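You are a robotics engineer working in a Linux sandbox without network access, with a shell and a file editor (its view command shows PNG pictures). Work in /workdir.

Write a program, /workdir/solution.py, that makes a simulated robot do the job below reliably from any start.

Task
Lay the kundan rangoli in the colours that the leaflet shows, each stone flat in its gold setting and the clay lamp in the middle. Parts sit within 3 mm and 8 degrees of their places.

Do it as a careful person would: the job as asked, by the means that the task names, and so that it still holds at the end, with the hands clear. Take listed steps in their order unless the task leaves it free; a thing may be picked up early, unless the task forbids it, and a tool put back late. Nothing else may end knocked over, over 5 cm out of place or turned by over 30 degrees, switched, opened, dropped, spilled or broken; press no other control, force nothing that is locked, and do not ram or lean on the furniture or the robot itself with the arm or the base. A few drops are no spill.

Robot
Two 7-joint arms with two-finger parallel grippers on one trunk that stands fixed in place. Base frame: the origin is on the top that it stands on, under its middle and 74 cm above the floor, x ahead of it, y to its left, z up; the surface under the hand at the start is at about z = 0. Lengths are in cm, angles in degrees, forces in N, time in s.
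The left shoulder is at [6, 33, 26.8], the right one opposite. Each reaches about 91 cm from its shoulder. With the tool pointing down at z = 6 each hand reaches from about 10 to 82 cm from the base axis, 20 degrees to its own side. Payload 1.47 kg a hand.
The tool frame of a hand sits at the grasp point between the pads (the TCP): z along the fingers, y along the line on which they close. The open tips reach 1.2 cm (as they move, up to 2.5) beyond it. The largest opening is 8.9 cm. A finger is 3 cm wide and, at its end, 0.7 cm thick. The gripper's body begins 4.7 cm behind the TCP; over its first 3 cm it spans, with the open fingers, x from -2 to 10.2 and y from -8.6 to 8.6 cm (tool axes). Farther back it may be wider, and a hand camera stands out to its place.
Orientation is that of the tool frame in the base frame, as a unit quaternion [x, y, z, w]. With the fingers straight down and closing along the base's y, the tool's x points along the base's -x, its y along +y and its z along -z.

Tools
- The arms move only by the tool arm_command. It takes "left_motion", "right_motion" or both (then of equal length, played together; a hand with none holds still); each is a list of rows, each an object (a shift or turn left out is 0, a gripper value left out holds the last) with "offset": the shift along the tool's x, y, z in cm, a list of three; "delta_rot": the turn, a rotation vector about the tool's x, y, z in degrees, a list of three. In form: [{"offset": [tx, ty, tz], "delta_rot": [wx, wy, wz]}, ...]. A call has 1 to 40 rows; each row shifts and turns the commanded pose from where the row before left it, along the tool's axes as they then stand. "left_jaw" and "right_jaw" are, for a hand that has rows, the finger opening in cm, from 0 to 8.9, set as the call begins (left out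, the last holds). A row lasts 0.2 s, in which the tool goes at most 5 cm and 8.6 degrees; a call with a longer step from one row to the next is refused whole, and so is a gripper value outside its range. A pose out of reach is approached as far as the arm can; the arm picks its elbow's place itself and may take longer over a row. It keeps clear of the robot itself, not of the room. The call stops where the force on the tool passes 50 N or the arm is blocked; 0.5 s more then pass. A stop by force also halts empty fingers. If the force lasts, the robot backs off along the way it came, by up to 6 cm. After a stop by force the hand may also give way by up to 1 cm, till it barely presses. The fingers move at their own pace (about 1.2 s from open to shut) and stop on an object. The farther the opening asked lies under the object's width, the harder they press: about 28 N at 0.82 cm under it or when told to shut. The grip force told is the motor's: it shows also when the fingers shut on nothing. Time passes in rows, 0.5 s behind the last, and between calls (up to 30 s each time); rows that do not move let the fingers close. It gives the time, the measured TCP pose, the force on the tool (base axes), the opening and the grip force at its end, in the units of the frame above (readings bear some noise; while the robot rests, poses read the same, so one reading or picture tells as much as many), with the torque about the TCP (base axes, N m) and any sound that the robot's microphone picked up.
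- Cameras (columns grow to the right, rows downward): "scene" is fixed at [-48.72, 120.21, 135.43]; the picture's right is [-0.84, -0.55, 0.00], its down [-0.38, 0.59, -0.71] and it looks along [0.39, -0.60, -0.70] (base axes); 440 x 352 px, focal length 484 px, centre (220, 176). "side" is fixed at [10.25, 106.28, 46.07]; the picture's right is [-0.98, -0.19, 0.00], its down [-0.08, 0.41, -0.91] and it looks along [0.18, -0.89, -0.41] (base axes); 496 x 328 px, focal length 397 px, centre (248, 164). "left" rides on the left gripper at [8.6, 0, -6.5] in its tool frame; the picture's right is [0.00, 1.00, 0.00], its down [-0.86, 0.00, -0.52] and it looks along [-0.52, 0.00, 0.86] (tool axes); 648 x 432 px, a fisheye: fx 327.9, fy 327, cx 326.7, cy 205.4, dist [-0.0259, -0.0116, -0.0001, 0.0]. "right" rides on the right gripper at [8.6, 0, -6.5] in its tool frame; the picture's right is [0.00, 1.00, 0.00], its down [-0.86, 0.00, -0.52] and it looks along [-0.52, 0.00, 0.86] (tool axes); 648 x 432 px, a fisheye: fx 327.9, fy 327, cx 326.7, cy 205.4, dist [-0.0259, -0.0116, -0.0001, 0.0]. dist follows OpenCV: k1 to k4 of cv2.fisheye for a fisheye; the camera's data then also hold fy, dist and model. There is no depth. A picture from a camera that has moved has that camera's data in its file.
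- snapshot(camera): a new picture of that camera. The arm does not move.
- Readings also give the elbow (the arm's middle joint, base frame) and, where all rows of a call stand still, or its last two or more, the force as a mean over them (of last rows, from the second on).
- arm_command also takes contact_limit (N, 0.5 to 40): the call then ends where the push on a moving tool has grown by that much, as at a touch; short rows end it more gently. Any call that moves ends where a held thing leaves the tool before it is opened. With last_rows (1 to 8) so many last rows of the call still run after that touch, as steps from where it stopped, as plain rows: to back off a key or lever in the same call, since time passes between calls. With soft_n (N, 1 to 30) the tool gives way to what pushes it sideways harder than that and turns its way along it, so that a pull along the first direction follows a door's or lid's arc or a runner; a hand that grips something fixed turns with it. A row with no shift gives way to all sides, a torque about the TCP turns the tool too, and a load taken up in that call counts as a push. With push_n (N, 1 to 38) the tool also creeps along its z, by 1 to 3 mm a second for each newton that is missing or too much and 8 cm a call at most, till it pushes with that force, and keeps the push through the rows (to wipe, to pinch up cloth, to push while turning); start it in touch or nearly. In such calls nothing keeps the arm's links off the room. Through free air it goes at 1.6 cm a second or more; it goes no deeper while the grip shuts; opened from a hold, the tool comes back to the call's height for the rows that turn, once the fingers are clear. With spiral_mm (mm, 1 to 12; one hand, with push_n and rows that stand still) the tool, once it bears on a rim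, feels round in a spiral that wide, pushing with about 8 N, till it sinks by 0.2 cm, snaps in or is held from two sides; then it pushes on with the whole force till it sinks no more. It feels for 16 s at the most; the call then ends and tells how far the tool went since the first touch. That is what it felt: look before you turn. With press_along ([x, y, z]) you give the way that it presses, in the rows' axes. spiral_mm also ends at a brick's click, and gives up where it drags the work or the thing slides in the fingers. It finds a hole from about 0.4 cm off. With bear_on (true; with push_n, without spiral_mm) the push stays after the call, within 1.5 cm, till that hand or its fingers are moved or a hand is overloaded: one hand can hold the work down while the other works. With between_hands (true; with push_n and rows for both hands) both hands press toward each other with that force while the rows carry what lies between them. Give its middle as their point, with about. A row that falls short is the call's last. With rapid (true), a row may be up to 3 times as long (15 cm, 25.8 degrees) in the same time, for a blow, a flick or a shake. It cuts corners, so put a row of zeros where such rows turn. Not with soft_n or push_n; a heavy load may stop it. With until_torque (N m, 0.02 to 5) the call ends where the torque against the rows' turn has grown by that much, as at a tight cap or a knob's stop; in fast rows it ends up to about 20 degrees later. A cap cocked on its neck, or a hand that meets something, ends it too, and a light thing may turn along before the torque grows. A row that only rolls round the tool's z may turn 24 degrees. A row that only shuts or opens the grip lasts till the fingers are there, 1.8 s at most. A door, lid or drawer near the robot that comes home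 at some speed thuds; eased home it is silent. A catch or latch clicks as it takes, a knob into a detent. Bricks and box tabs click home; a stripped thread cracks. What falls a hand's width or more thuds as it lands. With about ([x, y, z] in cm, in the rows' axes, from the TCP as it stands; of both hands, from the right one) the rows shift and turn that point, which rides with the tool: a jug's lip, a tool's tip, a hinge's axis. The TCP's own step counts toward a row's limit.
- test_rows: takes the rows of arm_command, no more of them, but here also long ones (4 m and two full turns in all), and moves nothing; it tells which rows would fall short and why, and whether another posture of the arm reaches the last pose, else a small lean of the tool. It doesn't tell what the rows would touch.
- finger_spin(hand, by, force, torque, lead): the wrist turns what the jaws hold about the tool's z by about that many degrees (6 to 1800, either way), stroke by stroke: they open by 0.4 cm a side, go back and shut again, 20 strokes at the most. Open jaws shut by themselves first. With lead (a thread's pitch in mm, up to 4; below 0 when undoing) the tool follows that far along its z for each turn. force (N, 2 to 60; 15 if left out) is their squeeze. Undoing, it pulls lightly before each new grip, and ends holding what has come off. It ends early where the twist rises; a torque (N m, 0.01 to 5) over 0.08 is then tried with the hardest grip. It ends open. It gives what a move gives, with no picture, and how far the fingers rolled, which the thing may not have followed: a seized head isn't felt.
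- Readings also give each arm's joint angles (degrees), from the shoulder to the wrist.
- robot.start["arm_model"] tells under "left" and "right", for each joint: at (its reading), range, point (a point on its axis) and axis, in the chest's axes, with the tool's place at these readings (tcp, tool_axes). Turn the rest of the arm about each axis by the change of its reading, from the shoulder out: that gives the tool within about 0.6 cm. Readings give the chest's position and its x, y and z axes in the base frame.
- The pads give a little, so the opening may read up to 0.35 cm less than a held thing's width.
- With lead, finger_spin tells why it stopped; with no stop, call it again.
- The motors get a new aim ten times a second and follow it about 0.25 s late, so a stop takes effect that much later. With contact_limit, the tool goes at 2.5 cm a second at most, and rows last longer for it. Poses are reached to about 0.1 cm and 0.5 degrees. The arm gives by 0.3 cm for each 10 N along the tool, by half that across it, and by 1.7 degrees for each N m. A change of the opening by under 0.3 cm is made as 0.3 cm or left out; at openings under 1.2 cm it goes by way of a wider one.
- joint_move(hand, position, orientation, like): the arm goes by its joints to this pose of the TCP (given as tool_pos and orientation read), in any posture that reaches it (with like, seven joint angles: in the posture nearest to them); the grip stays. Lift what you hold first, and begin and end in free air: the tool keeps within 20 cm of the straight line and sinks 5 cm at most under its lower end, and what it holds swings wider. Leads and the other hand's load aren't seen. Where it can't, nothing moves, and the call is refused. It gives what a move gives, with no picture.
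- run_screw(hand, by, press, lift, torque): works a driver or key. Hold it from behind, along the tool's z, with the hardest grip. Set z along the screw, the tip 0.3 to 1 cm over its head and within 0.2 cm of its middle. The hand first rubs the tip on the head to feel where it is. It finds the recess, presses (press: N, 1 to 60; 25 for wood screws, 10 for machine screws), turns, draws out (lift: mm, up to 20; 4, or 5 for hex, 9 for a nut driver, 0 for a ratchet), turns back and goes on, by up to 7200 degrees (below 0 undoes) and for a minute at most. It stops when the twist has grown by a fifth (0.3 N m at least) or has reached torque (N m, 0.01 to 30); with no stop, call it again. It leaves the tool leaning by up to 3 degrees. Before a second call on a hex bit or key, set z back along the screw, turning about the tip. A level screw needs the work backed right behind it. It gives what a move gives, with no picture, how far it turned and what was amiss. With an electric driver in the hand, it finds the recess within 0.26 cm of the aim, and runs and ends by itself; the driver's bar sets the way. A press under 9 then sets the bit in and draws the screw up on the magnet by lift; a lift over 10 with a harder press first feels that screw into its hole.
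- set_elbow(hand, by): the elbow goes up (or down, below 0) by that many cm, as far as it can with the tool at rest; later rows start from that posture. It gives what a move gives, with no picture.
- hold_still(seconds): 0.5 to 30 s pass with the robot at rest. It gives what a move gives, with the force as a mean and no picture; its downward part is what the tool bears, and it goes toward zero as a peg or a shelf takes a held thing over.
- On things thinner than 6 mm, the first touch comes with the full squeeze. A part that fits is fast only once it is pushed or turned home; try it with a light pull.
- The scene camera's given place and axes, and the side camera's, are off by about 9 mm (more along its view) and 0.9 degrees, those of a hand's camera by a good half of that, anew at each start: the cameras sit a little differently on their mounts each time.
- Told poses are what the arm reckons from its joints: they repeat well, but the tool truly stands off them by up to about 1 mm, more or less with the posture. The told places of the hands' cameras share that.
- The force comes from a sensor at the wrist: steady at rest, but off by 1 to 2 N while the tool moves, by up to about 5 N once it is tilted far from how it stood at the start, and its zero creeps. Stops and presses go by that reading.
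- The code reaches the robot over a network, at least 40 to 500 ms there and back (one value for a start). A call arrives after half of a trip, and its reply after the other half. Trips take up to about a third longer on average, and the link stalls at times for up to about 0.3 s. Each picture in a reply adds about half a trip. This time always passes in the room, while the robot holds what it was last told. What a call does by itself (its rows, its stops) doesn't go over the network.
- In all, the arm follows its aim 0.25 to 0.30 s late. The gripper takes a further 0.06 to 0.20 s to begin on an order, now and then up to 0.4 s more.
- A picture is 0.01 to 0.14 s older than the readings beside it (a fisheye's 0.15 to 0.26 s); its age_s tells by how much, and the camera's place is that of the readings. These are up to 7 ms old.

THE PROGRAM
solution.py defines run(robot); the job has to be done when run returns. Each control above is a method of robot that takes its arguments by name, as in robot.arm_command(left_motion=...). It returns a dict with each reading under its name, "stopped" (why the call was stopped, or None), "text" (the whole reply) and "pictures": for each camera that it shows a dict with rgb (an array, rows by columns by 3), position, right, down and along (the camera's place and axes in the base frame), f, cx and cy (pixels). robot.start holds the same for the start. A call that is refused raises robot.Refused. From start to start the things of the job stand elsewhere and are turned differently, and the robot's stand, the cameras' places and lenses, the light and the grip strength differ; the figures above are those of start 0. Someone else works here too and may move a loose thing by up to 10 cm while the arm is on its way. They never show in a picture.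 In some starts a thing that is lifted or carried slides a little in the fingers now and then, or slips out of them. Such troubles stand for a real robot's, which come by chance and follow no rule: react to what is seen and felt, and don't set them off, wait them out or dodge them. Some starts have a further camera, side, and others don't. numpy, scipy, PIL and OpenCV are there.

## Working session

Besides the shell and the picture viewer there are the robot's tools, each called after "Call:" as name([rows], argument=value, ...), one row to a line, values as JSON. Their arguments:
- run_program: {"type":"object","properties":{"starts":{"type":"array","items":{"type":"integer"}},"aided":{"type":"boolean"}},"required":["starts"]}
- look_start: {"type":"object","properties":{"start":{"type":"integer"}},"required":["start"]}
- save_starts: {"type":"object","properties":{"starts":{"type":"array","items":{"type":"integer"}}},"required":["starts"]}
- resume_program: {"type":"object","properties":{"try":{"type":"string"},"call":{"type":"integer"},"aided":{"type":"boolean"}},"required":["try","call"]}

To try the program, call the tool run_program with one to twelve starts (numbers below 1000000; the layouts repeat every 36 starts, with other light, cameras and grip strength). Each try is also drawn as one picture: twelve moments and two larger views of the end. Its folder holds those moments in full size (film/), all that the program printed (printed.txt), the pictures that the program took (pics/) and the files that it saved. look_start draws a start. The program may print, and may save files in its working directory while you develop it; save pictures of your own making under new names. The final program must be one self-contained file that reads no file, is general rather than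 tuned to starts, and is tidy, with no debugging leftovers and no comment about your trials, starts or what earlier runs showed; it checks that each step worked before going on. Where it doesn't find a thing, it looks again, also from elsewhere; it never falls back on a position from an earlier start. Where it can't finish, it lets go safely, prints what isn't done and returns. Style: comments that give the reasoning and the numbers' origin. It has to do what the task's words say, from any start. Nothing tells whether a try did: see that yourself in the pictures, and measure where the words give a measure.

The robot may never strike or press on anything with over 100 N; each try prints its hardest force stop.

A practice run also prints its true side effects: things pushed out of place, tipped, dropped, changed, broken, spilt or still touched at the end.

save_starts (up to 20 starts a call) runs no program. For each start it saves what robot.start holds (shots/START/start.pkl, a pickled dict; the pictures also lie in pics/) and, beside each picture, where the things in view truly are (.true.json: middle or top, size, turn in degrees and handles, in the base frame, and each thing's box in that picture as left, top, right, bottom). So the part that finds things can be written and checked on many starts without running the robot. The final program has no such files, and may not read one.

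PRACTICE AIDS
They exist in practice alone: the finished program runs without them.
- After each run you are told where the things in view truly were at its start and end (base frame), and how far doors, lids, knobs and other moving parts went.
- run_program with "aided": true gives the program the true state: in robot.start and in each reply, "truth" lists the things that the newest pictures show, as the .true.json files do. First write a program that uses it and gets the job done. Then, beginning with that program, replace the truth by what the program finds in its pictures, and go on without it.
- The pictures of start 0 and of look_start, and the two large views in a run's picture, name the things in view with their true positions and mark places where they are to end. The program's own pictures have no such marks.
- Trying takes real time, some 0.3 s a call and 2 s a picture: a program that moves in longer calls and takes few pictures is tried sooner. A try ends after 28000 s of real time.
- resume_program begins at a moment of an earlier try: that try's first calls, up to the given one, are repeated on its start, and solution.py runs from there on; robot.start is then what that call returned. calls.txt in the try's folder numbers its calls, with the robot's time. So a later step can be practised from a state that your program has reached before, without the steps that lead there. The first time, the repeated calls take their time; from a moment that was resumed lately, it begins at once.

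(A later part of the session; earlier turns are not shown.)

Call:
run_program(starts=[216,219,222,225,228,231,234,237,240,243,246,249])

```text
start 216: the program ran to its end; ended at 866 s after 454 calls; force stops 0; side effects: none; picture: runs/029_start216/film.png
truly, at the start (base frame, cm): drop stone middle [28.4, -4.1, 1.9], turned 23.0 degrees; drop stone middle [24.8, 51.5, 1.9], turned 56.0 degrees; drop stone middle [39.3, -23.0, 1.9], turned 114.0 degrees; drop stone middle [29.2, 58.9, 1.6], turned -22.0 degrees; drop stone middle [21.6, 37.3, 1.9], turned -111.0 degrees; drop stone middle [37.3, 37.1, 1.9], turned -171.0 degrees; diamond stone middle [24.5, -30.7, 1.0], turned 73.0 degrees; diamond stone middle [15.1, 8.3, 1.0], turned 11.0 degrees; diamond stone middle [9.1, -13.4, 1.0], turned -102.0 degrees; diamond stone middle [22.2, 59.1, 1.4], turned -154.0 degrees; diamond stone middle [50.1, 52.1, 1.9], turned -91.0 degrees; diamond stone middle [49.0, -18.6, 1.9], turned -1.0 degrees; octagon stone middle [50.6, -13.2, 1.9], turned 147.0 degrees; octagon stone middle [26.8, -23.1, 1.9], turned 26.0 degrees; octagon stone middle [46.2, 43.7, 1.9], turned -38.0 degrees; octagon stone middle [30.3, 38.6, 1.9], turned -98.0 degrees
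truly, at the end (base frame, cm): drop stone middle [34.5, 10.1, 2.8], turned -90.0 degrees; drop stone middle [40.5, 13.6, 2.8], turned -30.0 degrees; drop stone middle [28.4, 20.5, 2.8], turned 150.0 degrees; drop stone middle [28.4, 13.5, 2.8], turned -150.0 degrees; drop stone middle [40.5, 20.5, 2.8], turned 30.0 degrees; drop stone middle [34.5, 24.0, 2.8], turned 90.0 degrees; diamond stone middle [39.9, 7.7, 2.8], turned -60.0 degrees; diamond stone middle [29.2, 7.8, 2.8], turned -120.0 degrees; diamond stone middle [23.7, 17.0, 2.8], turned 0.0 degrees; diamond stone middle [45.2, 17.1, 2.8], turned 0.0 degrees; diamond stone middle [39.9, 26.3, 2.8], turned -120.0 degrees; diamond stone middle [29.1, 26.3, 2.8], turned -60.0 degrees; octagon stone middle [34.5, 4.7, 2.8], turned -45.0 degrees; octagon stone middle [23.8, 10.8, 2.8], turned -150.0 degrees; octagon stone middle [45.2, 23.2, 2.8], turned 31.0 degrees; octagon stone middle [34.5, 29.3, 2.8], turned 0.0 degrees

start 219: the program ran to its end; ended at 1109 s after 504 calls; force stops 0; side effects: none; picture: runs/029_start219/film.png
truly, at the start (base frame, cm): drop stone middle [40.4, -28.5, 1.9], turned -74.0 degrees; drop stone middle [23.9, 19.4, 1.9], turned 130.0 degrees; drop stone middle [6.7, -20.5, 1.0], turned 177.0 degrees; drop stone middle [19.7, 28.3, 1.9], turned 177.0 degrees; drop stone middle [41.5, 16.8, 1.9], turned -155.0 degrees; diamond stone middle [10.6, -11.1, 1.0], turned 99.0 degrees; diamond stone middle [33.4, -37.2, 1.9], turned 81.0 degrees; diamond stone middle [47.7, -27.2, 1.9], turned -137.0 degrees; diamond stone middle [33.2, 39.1, 1.5], turned -165.0 degrees; diamond stone middle [50.2, 27.7, 1.9], turned 102.0 degrees; diamond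 stone middle [49.3, -33.9, 1.9], turned -88.0 degrees; octagon stone middle [16.8, -26.1, 1.3], turned 80.0 degrees; octagon stone middle [21.8, -48.3, 1.0], turned 12.0 degrees; octagon stone middle [39.4, 42.8, 1.0], turned 129.0 degrees; octagon stone middle [45.6, 36.4, 1.9], turned -116.0 degrees; octagon stone middle [48.6, -41.0, 1.9], turned 156.0 degrees
truly, at the end (base frame, cm): drop stone middle [34.5, -9.9, 2.8], turned -90.0 degrees; drop stone middle [28.5, -6.4, 2.8], turned -150.0 degrees; drop stone middle [28.5, 0.5, 2.8], turned 150.0 degrees; drop stone middle [34.5, 4.0, 2.8], turned 91.0 degrees; drop stone middle [40.5, 0.5, 2.8], turned 30.0 degrees; drop stone middle [40.5, -6.5, 2.8], turned -30.0 degrees; diamond stone middle [23.8, -3.0, 2.8], turned 0.0 degrees; diamond stone middle [39.9, 6.3, 2.8], turned -120.0 degrees; diamond stone middle [29.2, 6.3, 2.8], turned -60.0 degrees; diamond stone middle [39.8, -12.3, 2.8], turned -60.0 degrees; diamond stone middle [45.2, -3.0, 2.8], turned 0.0 degrees; octagon stone middle [34.5, -15.2, 2.8], turned 180.0 degrees; octagon stone middle [45.2, 3.2, 2.8], turned -60.0 degrees; octagon stone middle [23.9, -9.1, 2.8], turned 165.0 degrees; octagon stone middle [34.5, 9.4, 2.8], turned 45.0 degrees; clay lamp middle [34.5, -3.0, 3.0], turned 172.0 degrees
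Setback: the left camera does not find the plate
Setback: the fingers did not get down to the red drop
Setback: the yellow octagon is not in the fingers
Setback: the yellow octagon has moved in the fingers

start 222: the program ran to its end; ended at 996 s after 492 calls; force stops 0; side effects: none; picture: runs/029_start222/film.png
truly, at the start (base frame, cm): drop stone middle [27.8, -48.6, 1.0], turned -166.0 degrees; drop stone middle [43.0, 29.8, 1.9], turned 107.0 degrees; drop stone middle [35.1, -25.6, 1.9], turned -64.0 degrees; drop stone middle [36.4, 39.3, 1.5], turned 177.0 degrees; drop stone middle [36.0, 32.9, 1.9], turned -153.0 degrees; drop stone middle [30.7, 18.8, 1.9], turned -28.0 degrees; diamond stone middle [43.4, -45.3, 1.4], turned 6.0 degrees; diamond stone middle [19.7, -45.9, 1.4], turned -127.0 degrees; diamond stone middle [20.2, -28.6, 1.9], turned 86.0 degrees; diamond stone middle [25.1, 30.4, 1.9], turned 107.0 degrees; diamond stone middle [6.7, 12.0, 1.0], turned -44.0 degrees; diamond stone middle [37.6, -38.8, 1.9], turned -100.0 degrees; octagon stone middle [7.2, -13.4, 1.0], turned -109.0 degrees; octagon stone middle [14.5, -27.9, 1.9], turned -30.0 degrees; octagon stone middle [44.1, 17.1, 1.9], turned 78.0 degrees; octagon stone middle [30.1, 45.0, 1.0], turned -121.0 degrees
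truly, at the end (base frame, cm): drop stone middle [23.5, 0.5, 2.8], turned 151.0 degrees; drop stone middle [35.5, -6.4, 2.8], turned -30.0 degrees; drop stone middle [29.5, -9.9, 2.8], turned -91.0 degrees; drop stone middle [23.5, -6.5, 2.8], turned -150.0 degrees; drop stone middle [35.5, 0.5, 2.8], turned 30.0 degrees; drop stone middle [29.5, 4.0, 2.8], turned 90.0 degrees; diamond stone middle [34.9, -12.3, 2.8], turned 120.0 degrees; diamond stone middle [24.2, 6.3, 2.8], turned -60.0 degrees; diamond stone middle [34.8, 6.3, 2.8], turned 60.0 degrees; diamond stone middle [24.2, -12.2, 2.8], turned -120.0 degrees; diamond stone middle [18.8, -2.9, 2.8], turned -180.0 degrees; diamond stone middle [40.2, -3.0, 2.8], turned 0.0 degrees; octagon stone middle [29.5, -15.3, 2.8], turned -90.0 degrees; octagon stone middle [40.1, -9.2, 2.8], turned -120.0 degrees; octagon stone middle [40.1, 3.2, 2.8], turned 31.0 degrees; octagon stone middle [18.8, -9.2, 2.8], turned -150.0 degrees
Setback: the blue diamond stands on the rim
Setback: the pink octagon has moved in the fingers

start 225: the program ran to its end; ended at 1119 s after 555 calls; force stops 0; side effects: none; picture: runs/029_start225/film.png
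truly, at the start (base frame, cm): drop stone middle [44.6, -13.0, 1.9], turned -158.0 degrees; drop stone middle [25.3, 28.8, 1.9], turned 56.0 degrees; drop stone middle [31.7, -39.6, 1.0], turned -113.0 degrees; drop stone middle [33.1, 26.2, 1.9], turned 78.0 degrees; drop stone middle [47.6, 33.6, 1.9], turned -124.0 degrees; drop stone middle [12.3, 22.7, 1.0], turned -150.0 degrees; diamond stone middle [7.1, -10.9, 1.0], turned 80.0 degrees; diamond stone middle [53.1, -26.3, 1.3], turned 113.0 degrees; diamond stone middle [54.3, -20.0, 1.0], turned 89.0 degrees; diamond stone middle [19.6, 39.4, 1.9], turned -32.0 degrees; diamond stone middle [28.5, 43.7, 1.9], turned 79.0 degrees; diamond stone middle [40.5, -20.0, 1.9], turned -44.0 degrees; octagon stone middle [14.3, -17.7, 1.0], turned -177.0 degrees; octagon stone middle [34.2, -15.6, 1.9], turned 92.0 degrees; octagon stone middle [48.4, 47.8, 1.9], turned -19.0 degrees; octagon stone middle [40.7, 43.6, 1.9], turned -5.0 degrees
truly, at the end (base frame, cm): drop stone middle [28.5, 10.5, 2.8], turned 150.0 degrees; drop stone middle [40.5, 3.5, 2.8], turned -30.0 degrees; drop stone middle [34.5, 0.0, 2.8], turned -90.0 degrees; drop stone middle [34.5, 14.0, 2.8], turned 90.0 degrees; drop stone middle [40.5, 10.5, 2.8], turned 30.0 degrees; drop stone middle [28.4, 3.5, 2.8], turned -150.0 degrees; diamond stone middle [39.8, -2.2, 2.8], turned 120.0 degrees; diamond stone middle [45.1, 7.0, 2.8], turned 1.0 degrees; diamond stone middle [23.9, 7.0, 2.8], turned 179.0 degrees; diamond stone middle [29.1, 16.2, 2.8], turned -60.0 degrees; diamond stone middle [39.9, 16.3, 2.8], turned 60.0 degrees; diamond stone middle [29.1, -2.2, 2.8], turned 60.0 degrees; octagon stone middle [23.8, 13.2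, 2.8], turned -120.0 degrees; octagon stone middle [23.8, 0.9, 2.8], turned -15.0 degrees; octagon stone middle [45.2, 13.1, 2.8], turned -105.0 degrees; octagon stone middle [34.4, 19.3, 2.8], turned -135.0 degrees
Setback: the green drop is not in the fingers
Setback: the green drop is not in the fingers
Setback: the fingers did not get down to the green drop
Setback: the fingers did not get down to the green drop
Setback: the fingers did not get down to the green drop
Setback: the green drop has moved in the fingers
Setback: the arm did not arrive: stopped (left hand): the held thing left the tool; the commanded pose is now the measured one
Setback: the green drop is not in the fingers
Setback: the arm did not arrive: stopped (right hand): the held thing left the tool; the commanded pose is now the measured one
Setback: the yellow octagon is not in the fingers

start 228: the program ran to its end; ended at 997 s after 443 calls; force stops 0; side effects: none; picture: runs/029_start228/film.png
truly, at the start (base frame, cm): drop stone middle [39.0, -28.9, 1.9], turned 110.0 degrees; drop stone middle [48.9, 47.2, 1.9], turned -91.0 degrees; drop stone middle [24.5, -29.7, 1.9], turned 131.0 degrees; drop stone middle [12.0, 17.9, 1.0], turned -114.0 degrees; drop stone middle [35.3, 57.0, 1.0], turned -26.0 degrees; drop stone middle [31.0, 33.0, 1.9], turned -97.0 degrees; diamond stone middle [39.7, -16.1, 1.9], turned -83.0 degrees; diamond stone middle [16.4, -17.8, 1.3], turned -106.0 degrees; diamond stone middle [38.8, -40.8, 1.0], turned -4.0 degrees; diamond stone middle [17.7, 48.7, 1.4], turned 177.0 degrees; diamond stone middle [23.3, 37.9, 1.9], turned -15.0 degrees; diamond stone middle [8.7, -5.4, 1.0], turned 4.0 degrees; octagon stone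 middle [33.7, -14.5, 1.9], turned 104.0 degrees; octagon stone middle [28.1, -40.2, 1.0], turned 61.0 degrees; octagon stone middle [34.1, 41.3, 1.9], turned 67.0 degrees; octagon stone middle [29.4, 50.1, 1.3], turned -179.0 degrees
truly, at the end (base frame, cm): drop stone middle [28.5, 10.5, 2.8], turned 150.0 degrees; drop stone middle [40.5, 3.6, 2.8], turned -30.0 degrees; drop stone middle [34.5, 0.1, 2.8], turned -90.0 degrees; drop stone middle [34.4, 14.0, 2.8], turned 90.0 degrees; drop stone middle [40.5, 10.5, 2.8], turned 30.0 degrees; drop stone middle [28.5, 3.5, 2.8], turned -150.0 degrees; diamond stone middle [39.9, -2.3, 2.8], turned 120.0 degrees; diamond stone middle [29.2, -2.2, 2.8], turned 60.0 degrees; diamond stone middle [23.8, 7.0, 2.8], turned 180.0 degrees; diamond stone middle [45.2, 7.0, 2.8], turned -180.0 degrees; diamond stone middle [39.8, 16.2, 2.8], turned -120.0 degrees; diamond stone middle [29.1, 16.3, 2.8], turned -60.0 degrees; octagon stone middle [23.8, 13.2, 2.8], turned 60.0 degrees; octagon stone middle [45.2, 0.9, 2.8], turned 15.0 degrees; octagon stone middle [45.1, 13.1, 2.8], turned -104.0 degrees; octagon stone middle [23.8, 0.9, 2.8], turned -150.0 degrees

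start 231: the program ran to its end; ended at 1387 s after 672 calls; force stops 0; side effects: none; picture: runs/029_start231/film.png
truly, at the start (base frame, cm): drop stone middle [36.9, -42.6, 1.0], turned 133.0 degrees; drop stone middle [40.2, 34.8, 1.9], turned 6.0 degrees; drop stone middle [25.6, -23.0, 1.9], turned 56.0 degrees; drop stone middle [51.7, 32.3, 1.7], turned -131.0 degrees; drop stone middle [22.6, 54.7, 1.0], turned 168.0 degrees; drop stone middle [36.4, 43.1, 1.9], turned 158.0 degrees; diamond stone middle [24.2, -42.8, 1.0], turned -140.0 degrees; diamond stone middle [39.9, -19.9, 1.9], turned 37.0 degrees; diamond stone middle [47.6, -27.5, 1.9], turned -32.0 degrees; diamond stone middle [43.1, 28.4, 1.9], turned 165.0 degrees; diamond stone middle [11.2, 21.0, 1.0], turned 161.0 degrees; diamond stone middle [39.1, -27.3, 1.9], turned -164.0 degrees; octagon stone middle [25.6, -14.3, 1.9], turned -151.0 degrees; octagon stone middle [17.2, -24.3, 1.0], turned -12.0 degrees; octagon stone middle [39.9, 49.2, 1.4], turned 170.0 degrees; octagon stone middle [17.9, 25.6, 1.4], turned -73.0 degrees
truly, at the end (base frame, cm): drop stone middle [28.5, 10.5, 2.8], turned 150.0 degrees; drop stone middle [34.5, 14.0, 2.8], turned 91.0 degrees; drop stone middle [40.5, 10.5, 2.8], turned 30.0 degrees; drop stone middle [40.4, 3.5, 2.8], turned -30.0 degrees; drop stone middle [34.5, 0.0, 2.8], turned -90.0 degrees; drop stone middle [28.4, 3.5, 2.8], turned -150.0 degrees; diamond stone middle [39.8, 16.3, 2.8], turned -120.0 degrees; diamond stone middle [29.1, -2.3, 2.8], turned 60.0 degrees; diamond stone middle [39.8, -2.2, 2.8], turned 120.0 degrees; diamond stone middle [29.2, 16.2, 2.8], turned 120.0 degrees; diamond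 stone middle [23.8, 7.0, 2.8], turned -1.0 degrees; diamond stone middle [45.1, 7.0, 2.8], turned 0.0 degrees; octagon stone middle [23.8, 13.1, 2.8], turned 105.0 degrees; octagon stone middle [45.1, 0.8, 2.8], turned 150.0 degrees; octagon stone middle [45.1, 13.1, 2.8], turned -15.0 degrees; octagon stone middle [34.5, 19.3, 2.8], turned -45.0 degrees
Setback: the red drop has moved in the fingers
Setback: the red drop is not where it was measured
Setback: the red drop is no longer where it was
Setback: the red drop has moved in the fingers
Setback: the red drop stands on the rim
Setback: the blue diamond stands on the rim
Setback: the blue diamond has moved in the fingers
Setback: the blue diamond stands on the rim
Setback: the yellow octagon is not in the fingers
Setback: the pink octagon stands on the rim

start 234: the program ran to its end; ended at 1404 s after 635 calls; force stops 0; side effects: none; picture: runs/029_start234/film.png
truly, at the start (base frame, cm): drop stone middle [43.9, -22.3, 1.9], turned 110.0 degrees; drop stone middle [45.5, 49.2, 1.6], turned 97.0 degrees; drop stone middle [33.5, -20.3, 1.9], turned 4.0 degrees; drop stone middle [20.6, 55.1, 1.0], turned -74.0 degrees; drop stone middle [21.0, 38.3, 1.9], turned -1.0 degrees; drop stone middle [14.2, 18.2, 1.0], turned -175.0 degrees; diamond stone middle [34.5, -33.9, 1.9], turned 154.0 degrees; diamond stone middle [37.5, -42.7, 1.0], turned -100.0 degrees; diamond stone middle [47.5, -31.1, 1.9], turned -37.0 degrees; diamond stone middle [28.7, 51.6, 1.0], turned 153.0 degrees; diamond stone middle [47.2, 25.7, 1.9], turned -116.0 degrees; diamond stone middle [17.7, -17.5, 1.4], turned -60.0 degrees; octagon stone middle [9.2, -1.7, 1.0], turned -45.0 degrees; octagon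 stone middle [24.6, -31.4, 1.9], turned 3.0 degrees; octagon stone middle [46.6, 40.5, 1.9], turned 94.0 degrees; octagon stone middle [6.3, 19.6, 1.0], turned 131.0 degrees
truly, at the end (base frame, cm): drop stone middle [28.5, 10.4, 2.8], turned 150.0 degrees; drop stone middle [28.4, 3.5, 2.8], turned -150.0 degrees; drop stone middle [34.5, 0.1, 2.8], turned -90.0 degrees; drop stone middle [40.5, 3.6, 2.8], turned -30.0 degrees; drop stone middle [40.6, 10.5, 2.8], turned 30.0 degrees; drop stone middle [34.5, 13.9, 2.8], turned 89.0 degrees; diamond stone middle [39.9, -2.2, 2.8], turned 120.0 degrees; diamond stone middle [45.2, 7.0, 2.8], turned 180.0 degrees; diamond stone middle [23.8, 7.0, 2.8], turned 0.0 degrees; diamond stone middle [29.2, 16.3, 2.8], turned -60.0 degrees; diamond stone middle [39.9, 16.2, 2.8], turned -120.0 degrees; diamond stone middle [29.1, -2.3, 2.8], turned 60.0 degrees; octagon stone middle [23.9, 13.2, 2.8], turned 105.0 degrees; octagon stone middle [23.9, 0.9, 2.8], turned 30.0 degrees; octagon stone middle [45.1, 13.1, 2.8], turned -105.0 degrees; octagon stone middle [34.5, 19.3, 2.8], turned 179.0 degrees
Setback: the blue diamond is not where it was measured
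Setback: the blue diamond is no longer where it was
Setback: the yellow octagon is no longer where it was
Setback: the clay lamp is not flat in its setting
Setback: what was taken for a clay lamp does not fit one
Setback: what was taken for a clay lamp does not fit one
Setback: the orange diamond is no longer where it was
Setback: what was taken for a clay lamp does not fit one
Setback: what was taken for a clay lamp does not fit one
Setback: what was taken for a clay lamp does not fit one
Setback: what was taken for a clay lamp does not fit one
Setback: what was taken for a clay lamp does not fit one
Setback: what was taken for a clay lamp does not fit one
Setback: what was taken for a clay lamp does not fit one
Not done: the clay lamp at 0 degrees

start 237: the program ran to its end; ended at 1041 s after 452 calls; force stops 0; side effects: none; picture: runs/029_start237/film.png
truly, at the start (base frame, cm): drop stone middle [52.7, -20.7, 1.5], turned -129.0 degrees; drop stone middle [45.3, 46.2, 1.9], turned 4.0 degrees; drop stone middle [25.2, -19.6, 1.9], turned 10.0 degrees; drop stone middle [49.0, 40.5, 1.9], turned -16.0 degrees; drop stone middle [27.5, 39.1, 1.9], turned -91.0 degrees; drop stone middle [34.4, 54.1, 1.6], turned -113.0 degrees; diamond stone middle [30.5, -8.5, 1.9], turned 89.0 degrees; diamond stone middle [34.0, -22.5, 1.9], turned -85.0 degrees; diamond stone middle [12.5, -2.8, 1.0], turned 179.0 degrees; diamond stone middle [16.4, 32.3, 1.0], turned 137.0 degrees; diamond stone middle [37.0, 44.9, 1.9], turned 165.0 degrees; diamond stone middle [11.9, -19.1, 1.0], turned 85.0 degrees; octagon stone middle [43.4, -7.2, 1.9], turned -122.0 degrees; octagon stone middle [25.3, -13.5, 1.9], turned 151.0 degrees; octagon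 stone middle [43.8, 59.8, 1.0], turned 41.0 degrees; octagon stone middle [16.8, 51.4, 1.3], turned 89.0 degrees
truly, at the end (base frame, cm): drop stone middle [28.4, 15.5, 2.8], turned 150.0 degrees; drop stone middle [34.5, 19.0, 2.8], turned 90.0 degrees; drop stone middle [34.5, 5.1, 2.8], turned -90.0 degrees; drop stone middle [40.5, 8.5, 2.8], turned -29.0 degrees; drop stone middle [40.6, 15.5, 2.8], turned 30.0 degrees; drop stone middle [28.5, 8.6, 2.8], turned -150.0 degrees; diamond stone middle [39.9, 2.7, 2.8], turned 120.0 degrees; diamond stone middle [29.1, 21.3, 2.8], turned -60.0 degrees; diamond stone middle [23.8, 12.0, 2.8], turned -180.0 degrees; diamond stone middle [29.2, 2.8, 2.8], turned -120.0 degrees; diamond stone middle [39.8, 21.3, 2.8], turned -120.0 degrees; diamond stone middle [45.2, 12.1, 2.8], turned 0.0 degrees; octagon stone middle [34.5, -0.3, 2.8], turned 45.0 degrees; octagon stone middle [23.8, 5.9, 2.8], turned 75.0 degrees; octagon stone middle [45.1, 18.1, 2.8], turned -105.0 degrees; octagon stone middle [34.5, 24.3, 2.8], turned -135.0 degrees

start 240: the program ran to its end; ended at 1415 s after 634 calls; force stops 0; side effects: none; picture: runs/029_start240/film.png
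truly, at the start (base frame, cm): drop stone middle [24.9, -32.6, 1.9], turned 102.0 degrees; drop stone middle [47.9, 10.2, 1.9], turned 131.0 degrees; drop stone middle [10.2, -54.1, 1.0], turned -29.0 degrees; drop stone middle [23.1, 17.2, 1.9], turned 2.0 degrees; drop stone middle [33.2, 36.1, 1.0], turned 145.0 degrees; drop stone middle [13.5, 2.0, 1.0], turned -50.0 degrees; diamond stone middle [48.4, -49.5, 1.9], turned -94.0 degrees; diamond stone middle [41.5, -50.2, 1.9], turned 126.0 degrees; diamond stone middle [45.3, -43.1, 1.9], turned -75.0 degrees; diamond stone middle [42.2, 34.1, 1.0], turned -84.0 degrees; diamond stone middle [34.9, 24.2, 1.9], turned -126.0 degrees; diamond stone middle [33.5, -54.9, 1.6], turned -76.0 degrees; octagon stone middle [22.1, -47.0, 1.9], turned -33.0 degrees; octagon stone middle [6.9, -42.0, 1.0], turned 94.0 degrees; octagon stone middle [23.9, 32.7, 1.0], turned -137.0 degrees; octagon stone middle [41.7, 17.0, 1.9], turned 109.0 degrees
truly, at the end (base frame, cm): drop stone middle [40.6, -9.5, 2.8], turned 30.0 degrees; drop stone middle [34.5, -6.0, 2.8], turned 91.0 degrees; drop stone middle [34.5, -19.9, 2.8], turned -90.0 degrees; drop stone middle [40.5, -16.4, 2.8], turned -30.0 degrees; drop stone middle [28.5, -9.5, 2.8], turned 150.0 degrees; drop stone middle [28.5, -16.5, 2.8], turned -150.0 degrees; diamond stone middle [23.8, -13.0, 2.8], turned 0.0 degrees; diamond stone middle [29.2, -22.2, 2.8], turned 60.0 degrees; diamond stone middle [39.9, -22.3, 2.8], turned -60.0 degrees; diamond stone middle [29.2, -3.8, 2.8], turned 120.0 degrees; diamond stone middle [39.9, -3.7, 2.8], turned 60.0 degrees; diamond stone middle [45.2, -12.9, 2.8], turned 0.0 degrees; octagon stone middle [45.1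, -6.9, 2.8], turned 120.0 degrees; octagon stone middle [45.2, -19.2, 2.8], turned -30.0 degrees; octagon stone middle [23.9, -6.9, 2.8], turned 150.0 degrees; octagon stone middle [34.5, -0.7, 2.8], turned -180.0 degrees
Setback: the arm did not arrive: stopped (left hand): the held thing left the tool; the commanded pose is now the measured one
Setback: the green drop is not in the fingers
Setback: the orange diamond stands on the rim
Setback: the blue diamond stands on the rim
Setback: the yellow octagon stands on the rim
Setback: the pink octagon has moved in the fingers
Setback: the yellow octagon has moved in the fingers

start 243: the program ran to its end; ended at 1083 s after 507 calls; force stops 0; side effects: none; picture: runs/029_start243/film.png
truly, at the start (base frame, cm): drop stone middle [16.3, -29.8, 1.0], turned -137.0 degrees; drop stone middle [42.6, 17.4, 1.9], turned 7.0 degrees; drop stone middle [47.9, -41.9, 1.9], turned 153.0 degrees; drop stone middle [13.5, 14.0, 1.0], turned -26.0 degrees; drop stone middle [26.4, 31.2, 1.9], turned -56.0 degrees; drop stone middle [49.0, 23.7, 1.9], turned -138.0 degrees; diamond stone middle [32.8, -22.2, 1.9], turned -84.0 degrees; diamond stone middle [26.3, -45.7, 1.5], turned -81.0 degrees; diamond stone middle [41.0, -40.5, 1.9], turned 104.0 degrees; diamond stone middle [18.3, 42.7, 1.0], turned -114.0 degrees; diamond stone middle [25.9, 43.5, 1.0], turned 58.0 degrees; diamond stone middle [8.1, -41.8, 1.0], turned 48.0 degrees; octagon stone middle [54.5, -32.0, 1.0], turned 151.0 degrees; octagon stone middle [12.7, -13.1, 1.0], turned 58.0 degrees; octagon stone middle [43.9, 39.1, 1.4], turned -120.0 degrees; octagon stone middle [19.7, 34.4, 1.9], turned 47.0 degrees
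truly, at the end (base frame, cm): drop stone middle [40.5, 0.5, 2.8], turned 30.0 degrees; drop stone middle [28.5, -6.5, 2.8], turned -150.0 degrees; drop stone middle [34.5, -9.9, 2.8], turned -90.0 degrees; drop stone middle [34.5, 3.9, 2.8], turned 90.0 degrees; drop stone middle [28.5, 0.5, 2.8], turned 150.0 degrees; drop stone middle [40.5, -6.4, 2.8], turned -30.0 degrees; diamond stone middle [39.9, -12.2, 2.8], turned -60.0 degrees; diamond stone middle [29.2, -12.2, 2.8], turned -120.0 degrees; diamond stone middle [23.8, -3.0, 2.8], turned 0.0 degrees; diamond stone middle [29.1, 6.2, 2.8], turned -60.0 degrees; diamond stone middle [39.9, 6.3, 2.8], turned 60.0 degrees; diamond stone middle [45.2, -3.0, 2.8], turned 0.0 degrees; octagon stone middle [34.5, -15.3, 2.8], turned -180.0 degrees; octagon stone middle [23.8, -9.2, 2.8], turned -15.0 degrees; octagon stone middle [23.9, 3.1, 2.8], turned 60.0 degrees; octagon stone middle [45.1, -9.1, 2.8], turned -166.0 degrees
Setback: the red drop stands on the rim
Setback: the blue diamond is not where it was measured

start 246: the program ran to its end; ended at 1258 s after 578 calls; force stops 0; side effects: none; picture: runs/029_start246/film.png
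truly, at the start (base frame, cm): drop stone middle [45.2, -17.2, 1.9], turned -179.0 degrees; drop stone middle [20.1, 42.5, 1.9], turned -150.0 degrees; drop stone middle [10.6, -10.0, 1.0], turned -120.0 degrees; drop stone middle [31.0, 54.2, 1.0], turned -137.0 degrees; drop stone middle [16.7, 29.5, 1.5], turned 169.0 degrees; drop stone middle [39.2, 26.5, 1.9], turned 138.0 degrees; diamond stone middle [37.4, -42.7, 1.0], turned -5.0 degrees; diamond stone middle [54.1, -18.5, 1.0], turned 96.0 degrees; diamond stone middle [20.0, -35.7, 1.4], turned 57.0 degrees; diamond stone middle [50.5, 35.2, 1.9], turned -82.0 degrees; diamond stone middle [48.5, 43.1, 1.9], turned -173.0 degrees; diamond stone middle [17.9, -19.8, 1.5], turned -98.0 degrees; octagon stone middle [25.1, -32.9, 1.9], turned 15.0 degrees; octagon stone middle [10.9, -22.7, 1.0], turned -175.0 degrees; octagon stone middle [24.7, 31.9, 1.9], turned -50.0 degrees; octagon stone middle [11.0, 46.4, 1.0], turned 145.0 degrees
truly, at the end (base frame, cm): drop stone middle [28.5, 10.5, 2.8], turned 150.0 degrees; drop stone middle [28.5, 3.6, 2.8], turned -150.0 degrees; drop stone middle [34.5, 0.1, 2.8], turned -90.0 degrees; drop stone middle [40.5, 3.6, 2.8], turned -30.0 degrees; drop stone middle [40.5, 10.5, 2.8], turned 31.0 degrees; drop stone middle [34.5, 14.0, 2.8], turned 90.0 degrees; diamond stone middle [39.9, -2.3, 2.8], turned 120.0 degrees; diamond stone middle [29.2, 16.3, 2.8], turned 120.0 degrees; diamond stone middle [23.9, 7.0, 2.8], turned 180.0 degrees; diamond stone middle [45.2, 7.0, 2.8], turned 0.0 degrees; diamond stone middle [39.9, 16.2, 2.8], turned 60.0 degrees; diamond stone middle [29.1, -2.2, 2.8], turned 60.0 degrees; octagon stone middle [34.5,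 -5.3, 2.8], turned 90.0 degrees; octagon stone middle [23.9, 0.8, 2.8], turned 120.0 degrees; octagon stone middle [45.2, 13.1, 2.8], turned 165.0 degrees; octagon stone middle [45.1, 0.9, 2.8], turned 150.0 degrees
Setback: the arm did not arrive: stopped (right hand): the held thing left the tool; the commanded pose is now the measured one
Setback: the red drop is not in the fingers
Setback: the orange diamond is not where it was measured
Setback: the orange diamond is not in the fingers
Setback: the arm did not arrive: stopped (left hand): the held thing left the tool; the commanded pose is now the measured one
Setback: the pink octagon is not in the fingers
Setback: the arm did not arrive: stopped (left hand): the held thing left the tool; the commanded pose is now the measured one
Setback: the pink octagon is not in the fingers

start 249: the program ran to its end; ended at 818 s after 421 calls; force stops 0; side effects: none; picture: runs/029_start249/film.png
truly, at the start (base frame, cm): drop stone middle [25.7, -25.8, 1.5], turned 63.0 degrees; drop stone middle [40.2, 65.2, 1.0], turned 41.0 degrees; drop stone middle [39.4, -31.3, 1.0], turned 149.0 degrees; drop stone middle [27.1, 46.3, 1.9], turned -126.0 degrees; drop stone middle [19.7, 55.1, 1.9], turned 22.0 degrees; drop stone middle [17.6, 62.8, 1.0], turned 25.0 degrees; diamond stone middle [46.6, -13.3, 1.9], turned 43.0 degrees; diamond stone middle [30.9, -18.3, 1.9], turned -43.0 degrees; diamond stone middle [17.2, -25.6, 1.0], turned 27.0 degrees; diamond stone middle [46.6, 53.4, 1.9], turned 66.0 degrees; diamond stone middle [33.0, 36.8, 1.9], turned -128.0 degrees; diamond stone middle [10.6, -3.2, 1.0], turned 35.0 degrees; octagon stone middle [50.5, -21.3, 1.9], turned -170.0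 degrees; octagon stone middle [29.6, -1.1, 1.9], turned 49.0 degrees; octagon stone middle [30.5, 53.4, 1.9], turned 147.0 degrees; octagon stone middle [47.3, 41.0, 1.9], turned 58.0 degrees
truly, at the end (base frame, cm): drop stone middle [34.5, 10.1, 2.8], turned -90.0 degrees; drop stone middle [40.5, 13.6, 2.8], turned -30.0 degrees; drop stone middle [28.5, 20.5, 2.8], turned 150.0 degrees; drop stone middle [34.5, 24.0, 2.8], turned 90.0 degrees; drop stone middle [40.6, 20.5, 2.8], turned 31.0 degrees; drop stone middle [28.5, 13.5, 2.8], turned -150.0 degrees; diamond stone middle [39.9, 7.8, 2.8], turned -60.0 degrees; diamond stone middle [29.2, 26.2, 2.8], turned -60.0 degrees; diamond stone middle [23.8, 17.0, 2.8], turned 0.0 degrees; diamond stone middle [45.2, 17.0, 2.8], turned 0.0 degrees; diamond stone middle [39.9, 26.3, 2.8], turned -120.0 degrees; diamond stone middle [29.1, 7.7, 2.8], turned 60.0 degrees; octagon stone middle [23.9, 23.1, 2.8], turned -166.0 degrees; octagon stone middle [45.2, 10.9, 2.8], turned 15.0 degrees; octagon stone middle [45.2, 23.2, 2.8], turned -105.0 degrees; octagon stone middle [34.5, 29.3, 2.8], turned 0.0 degrees
```

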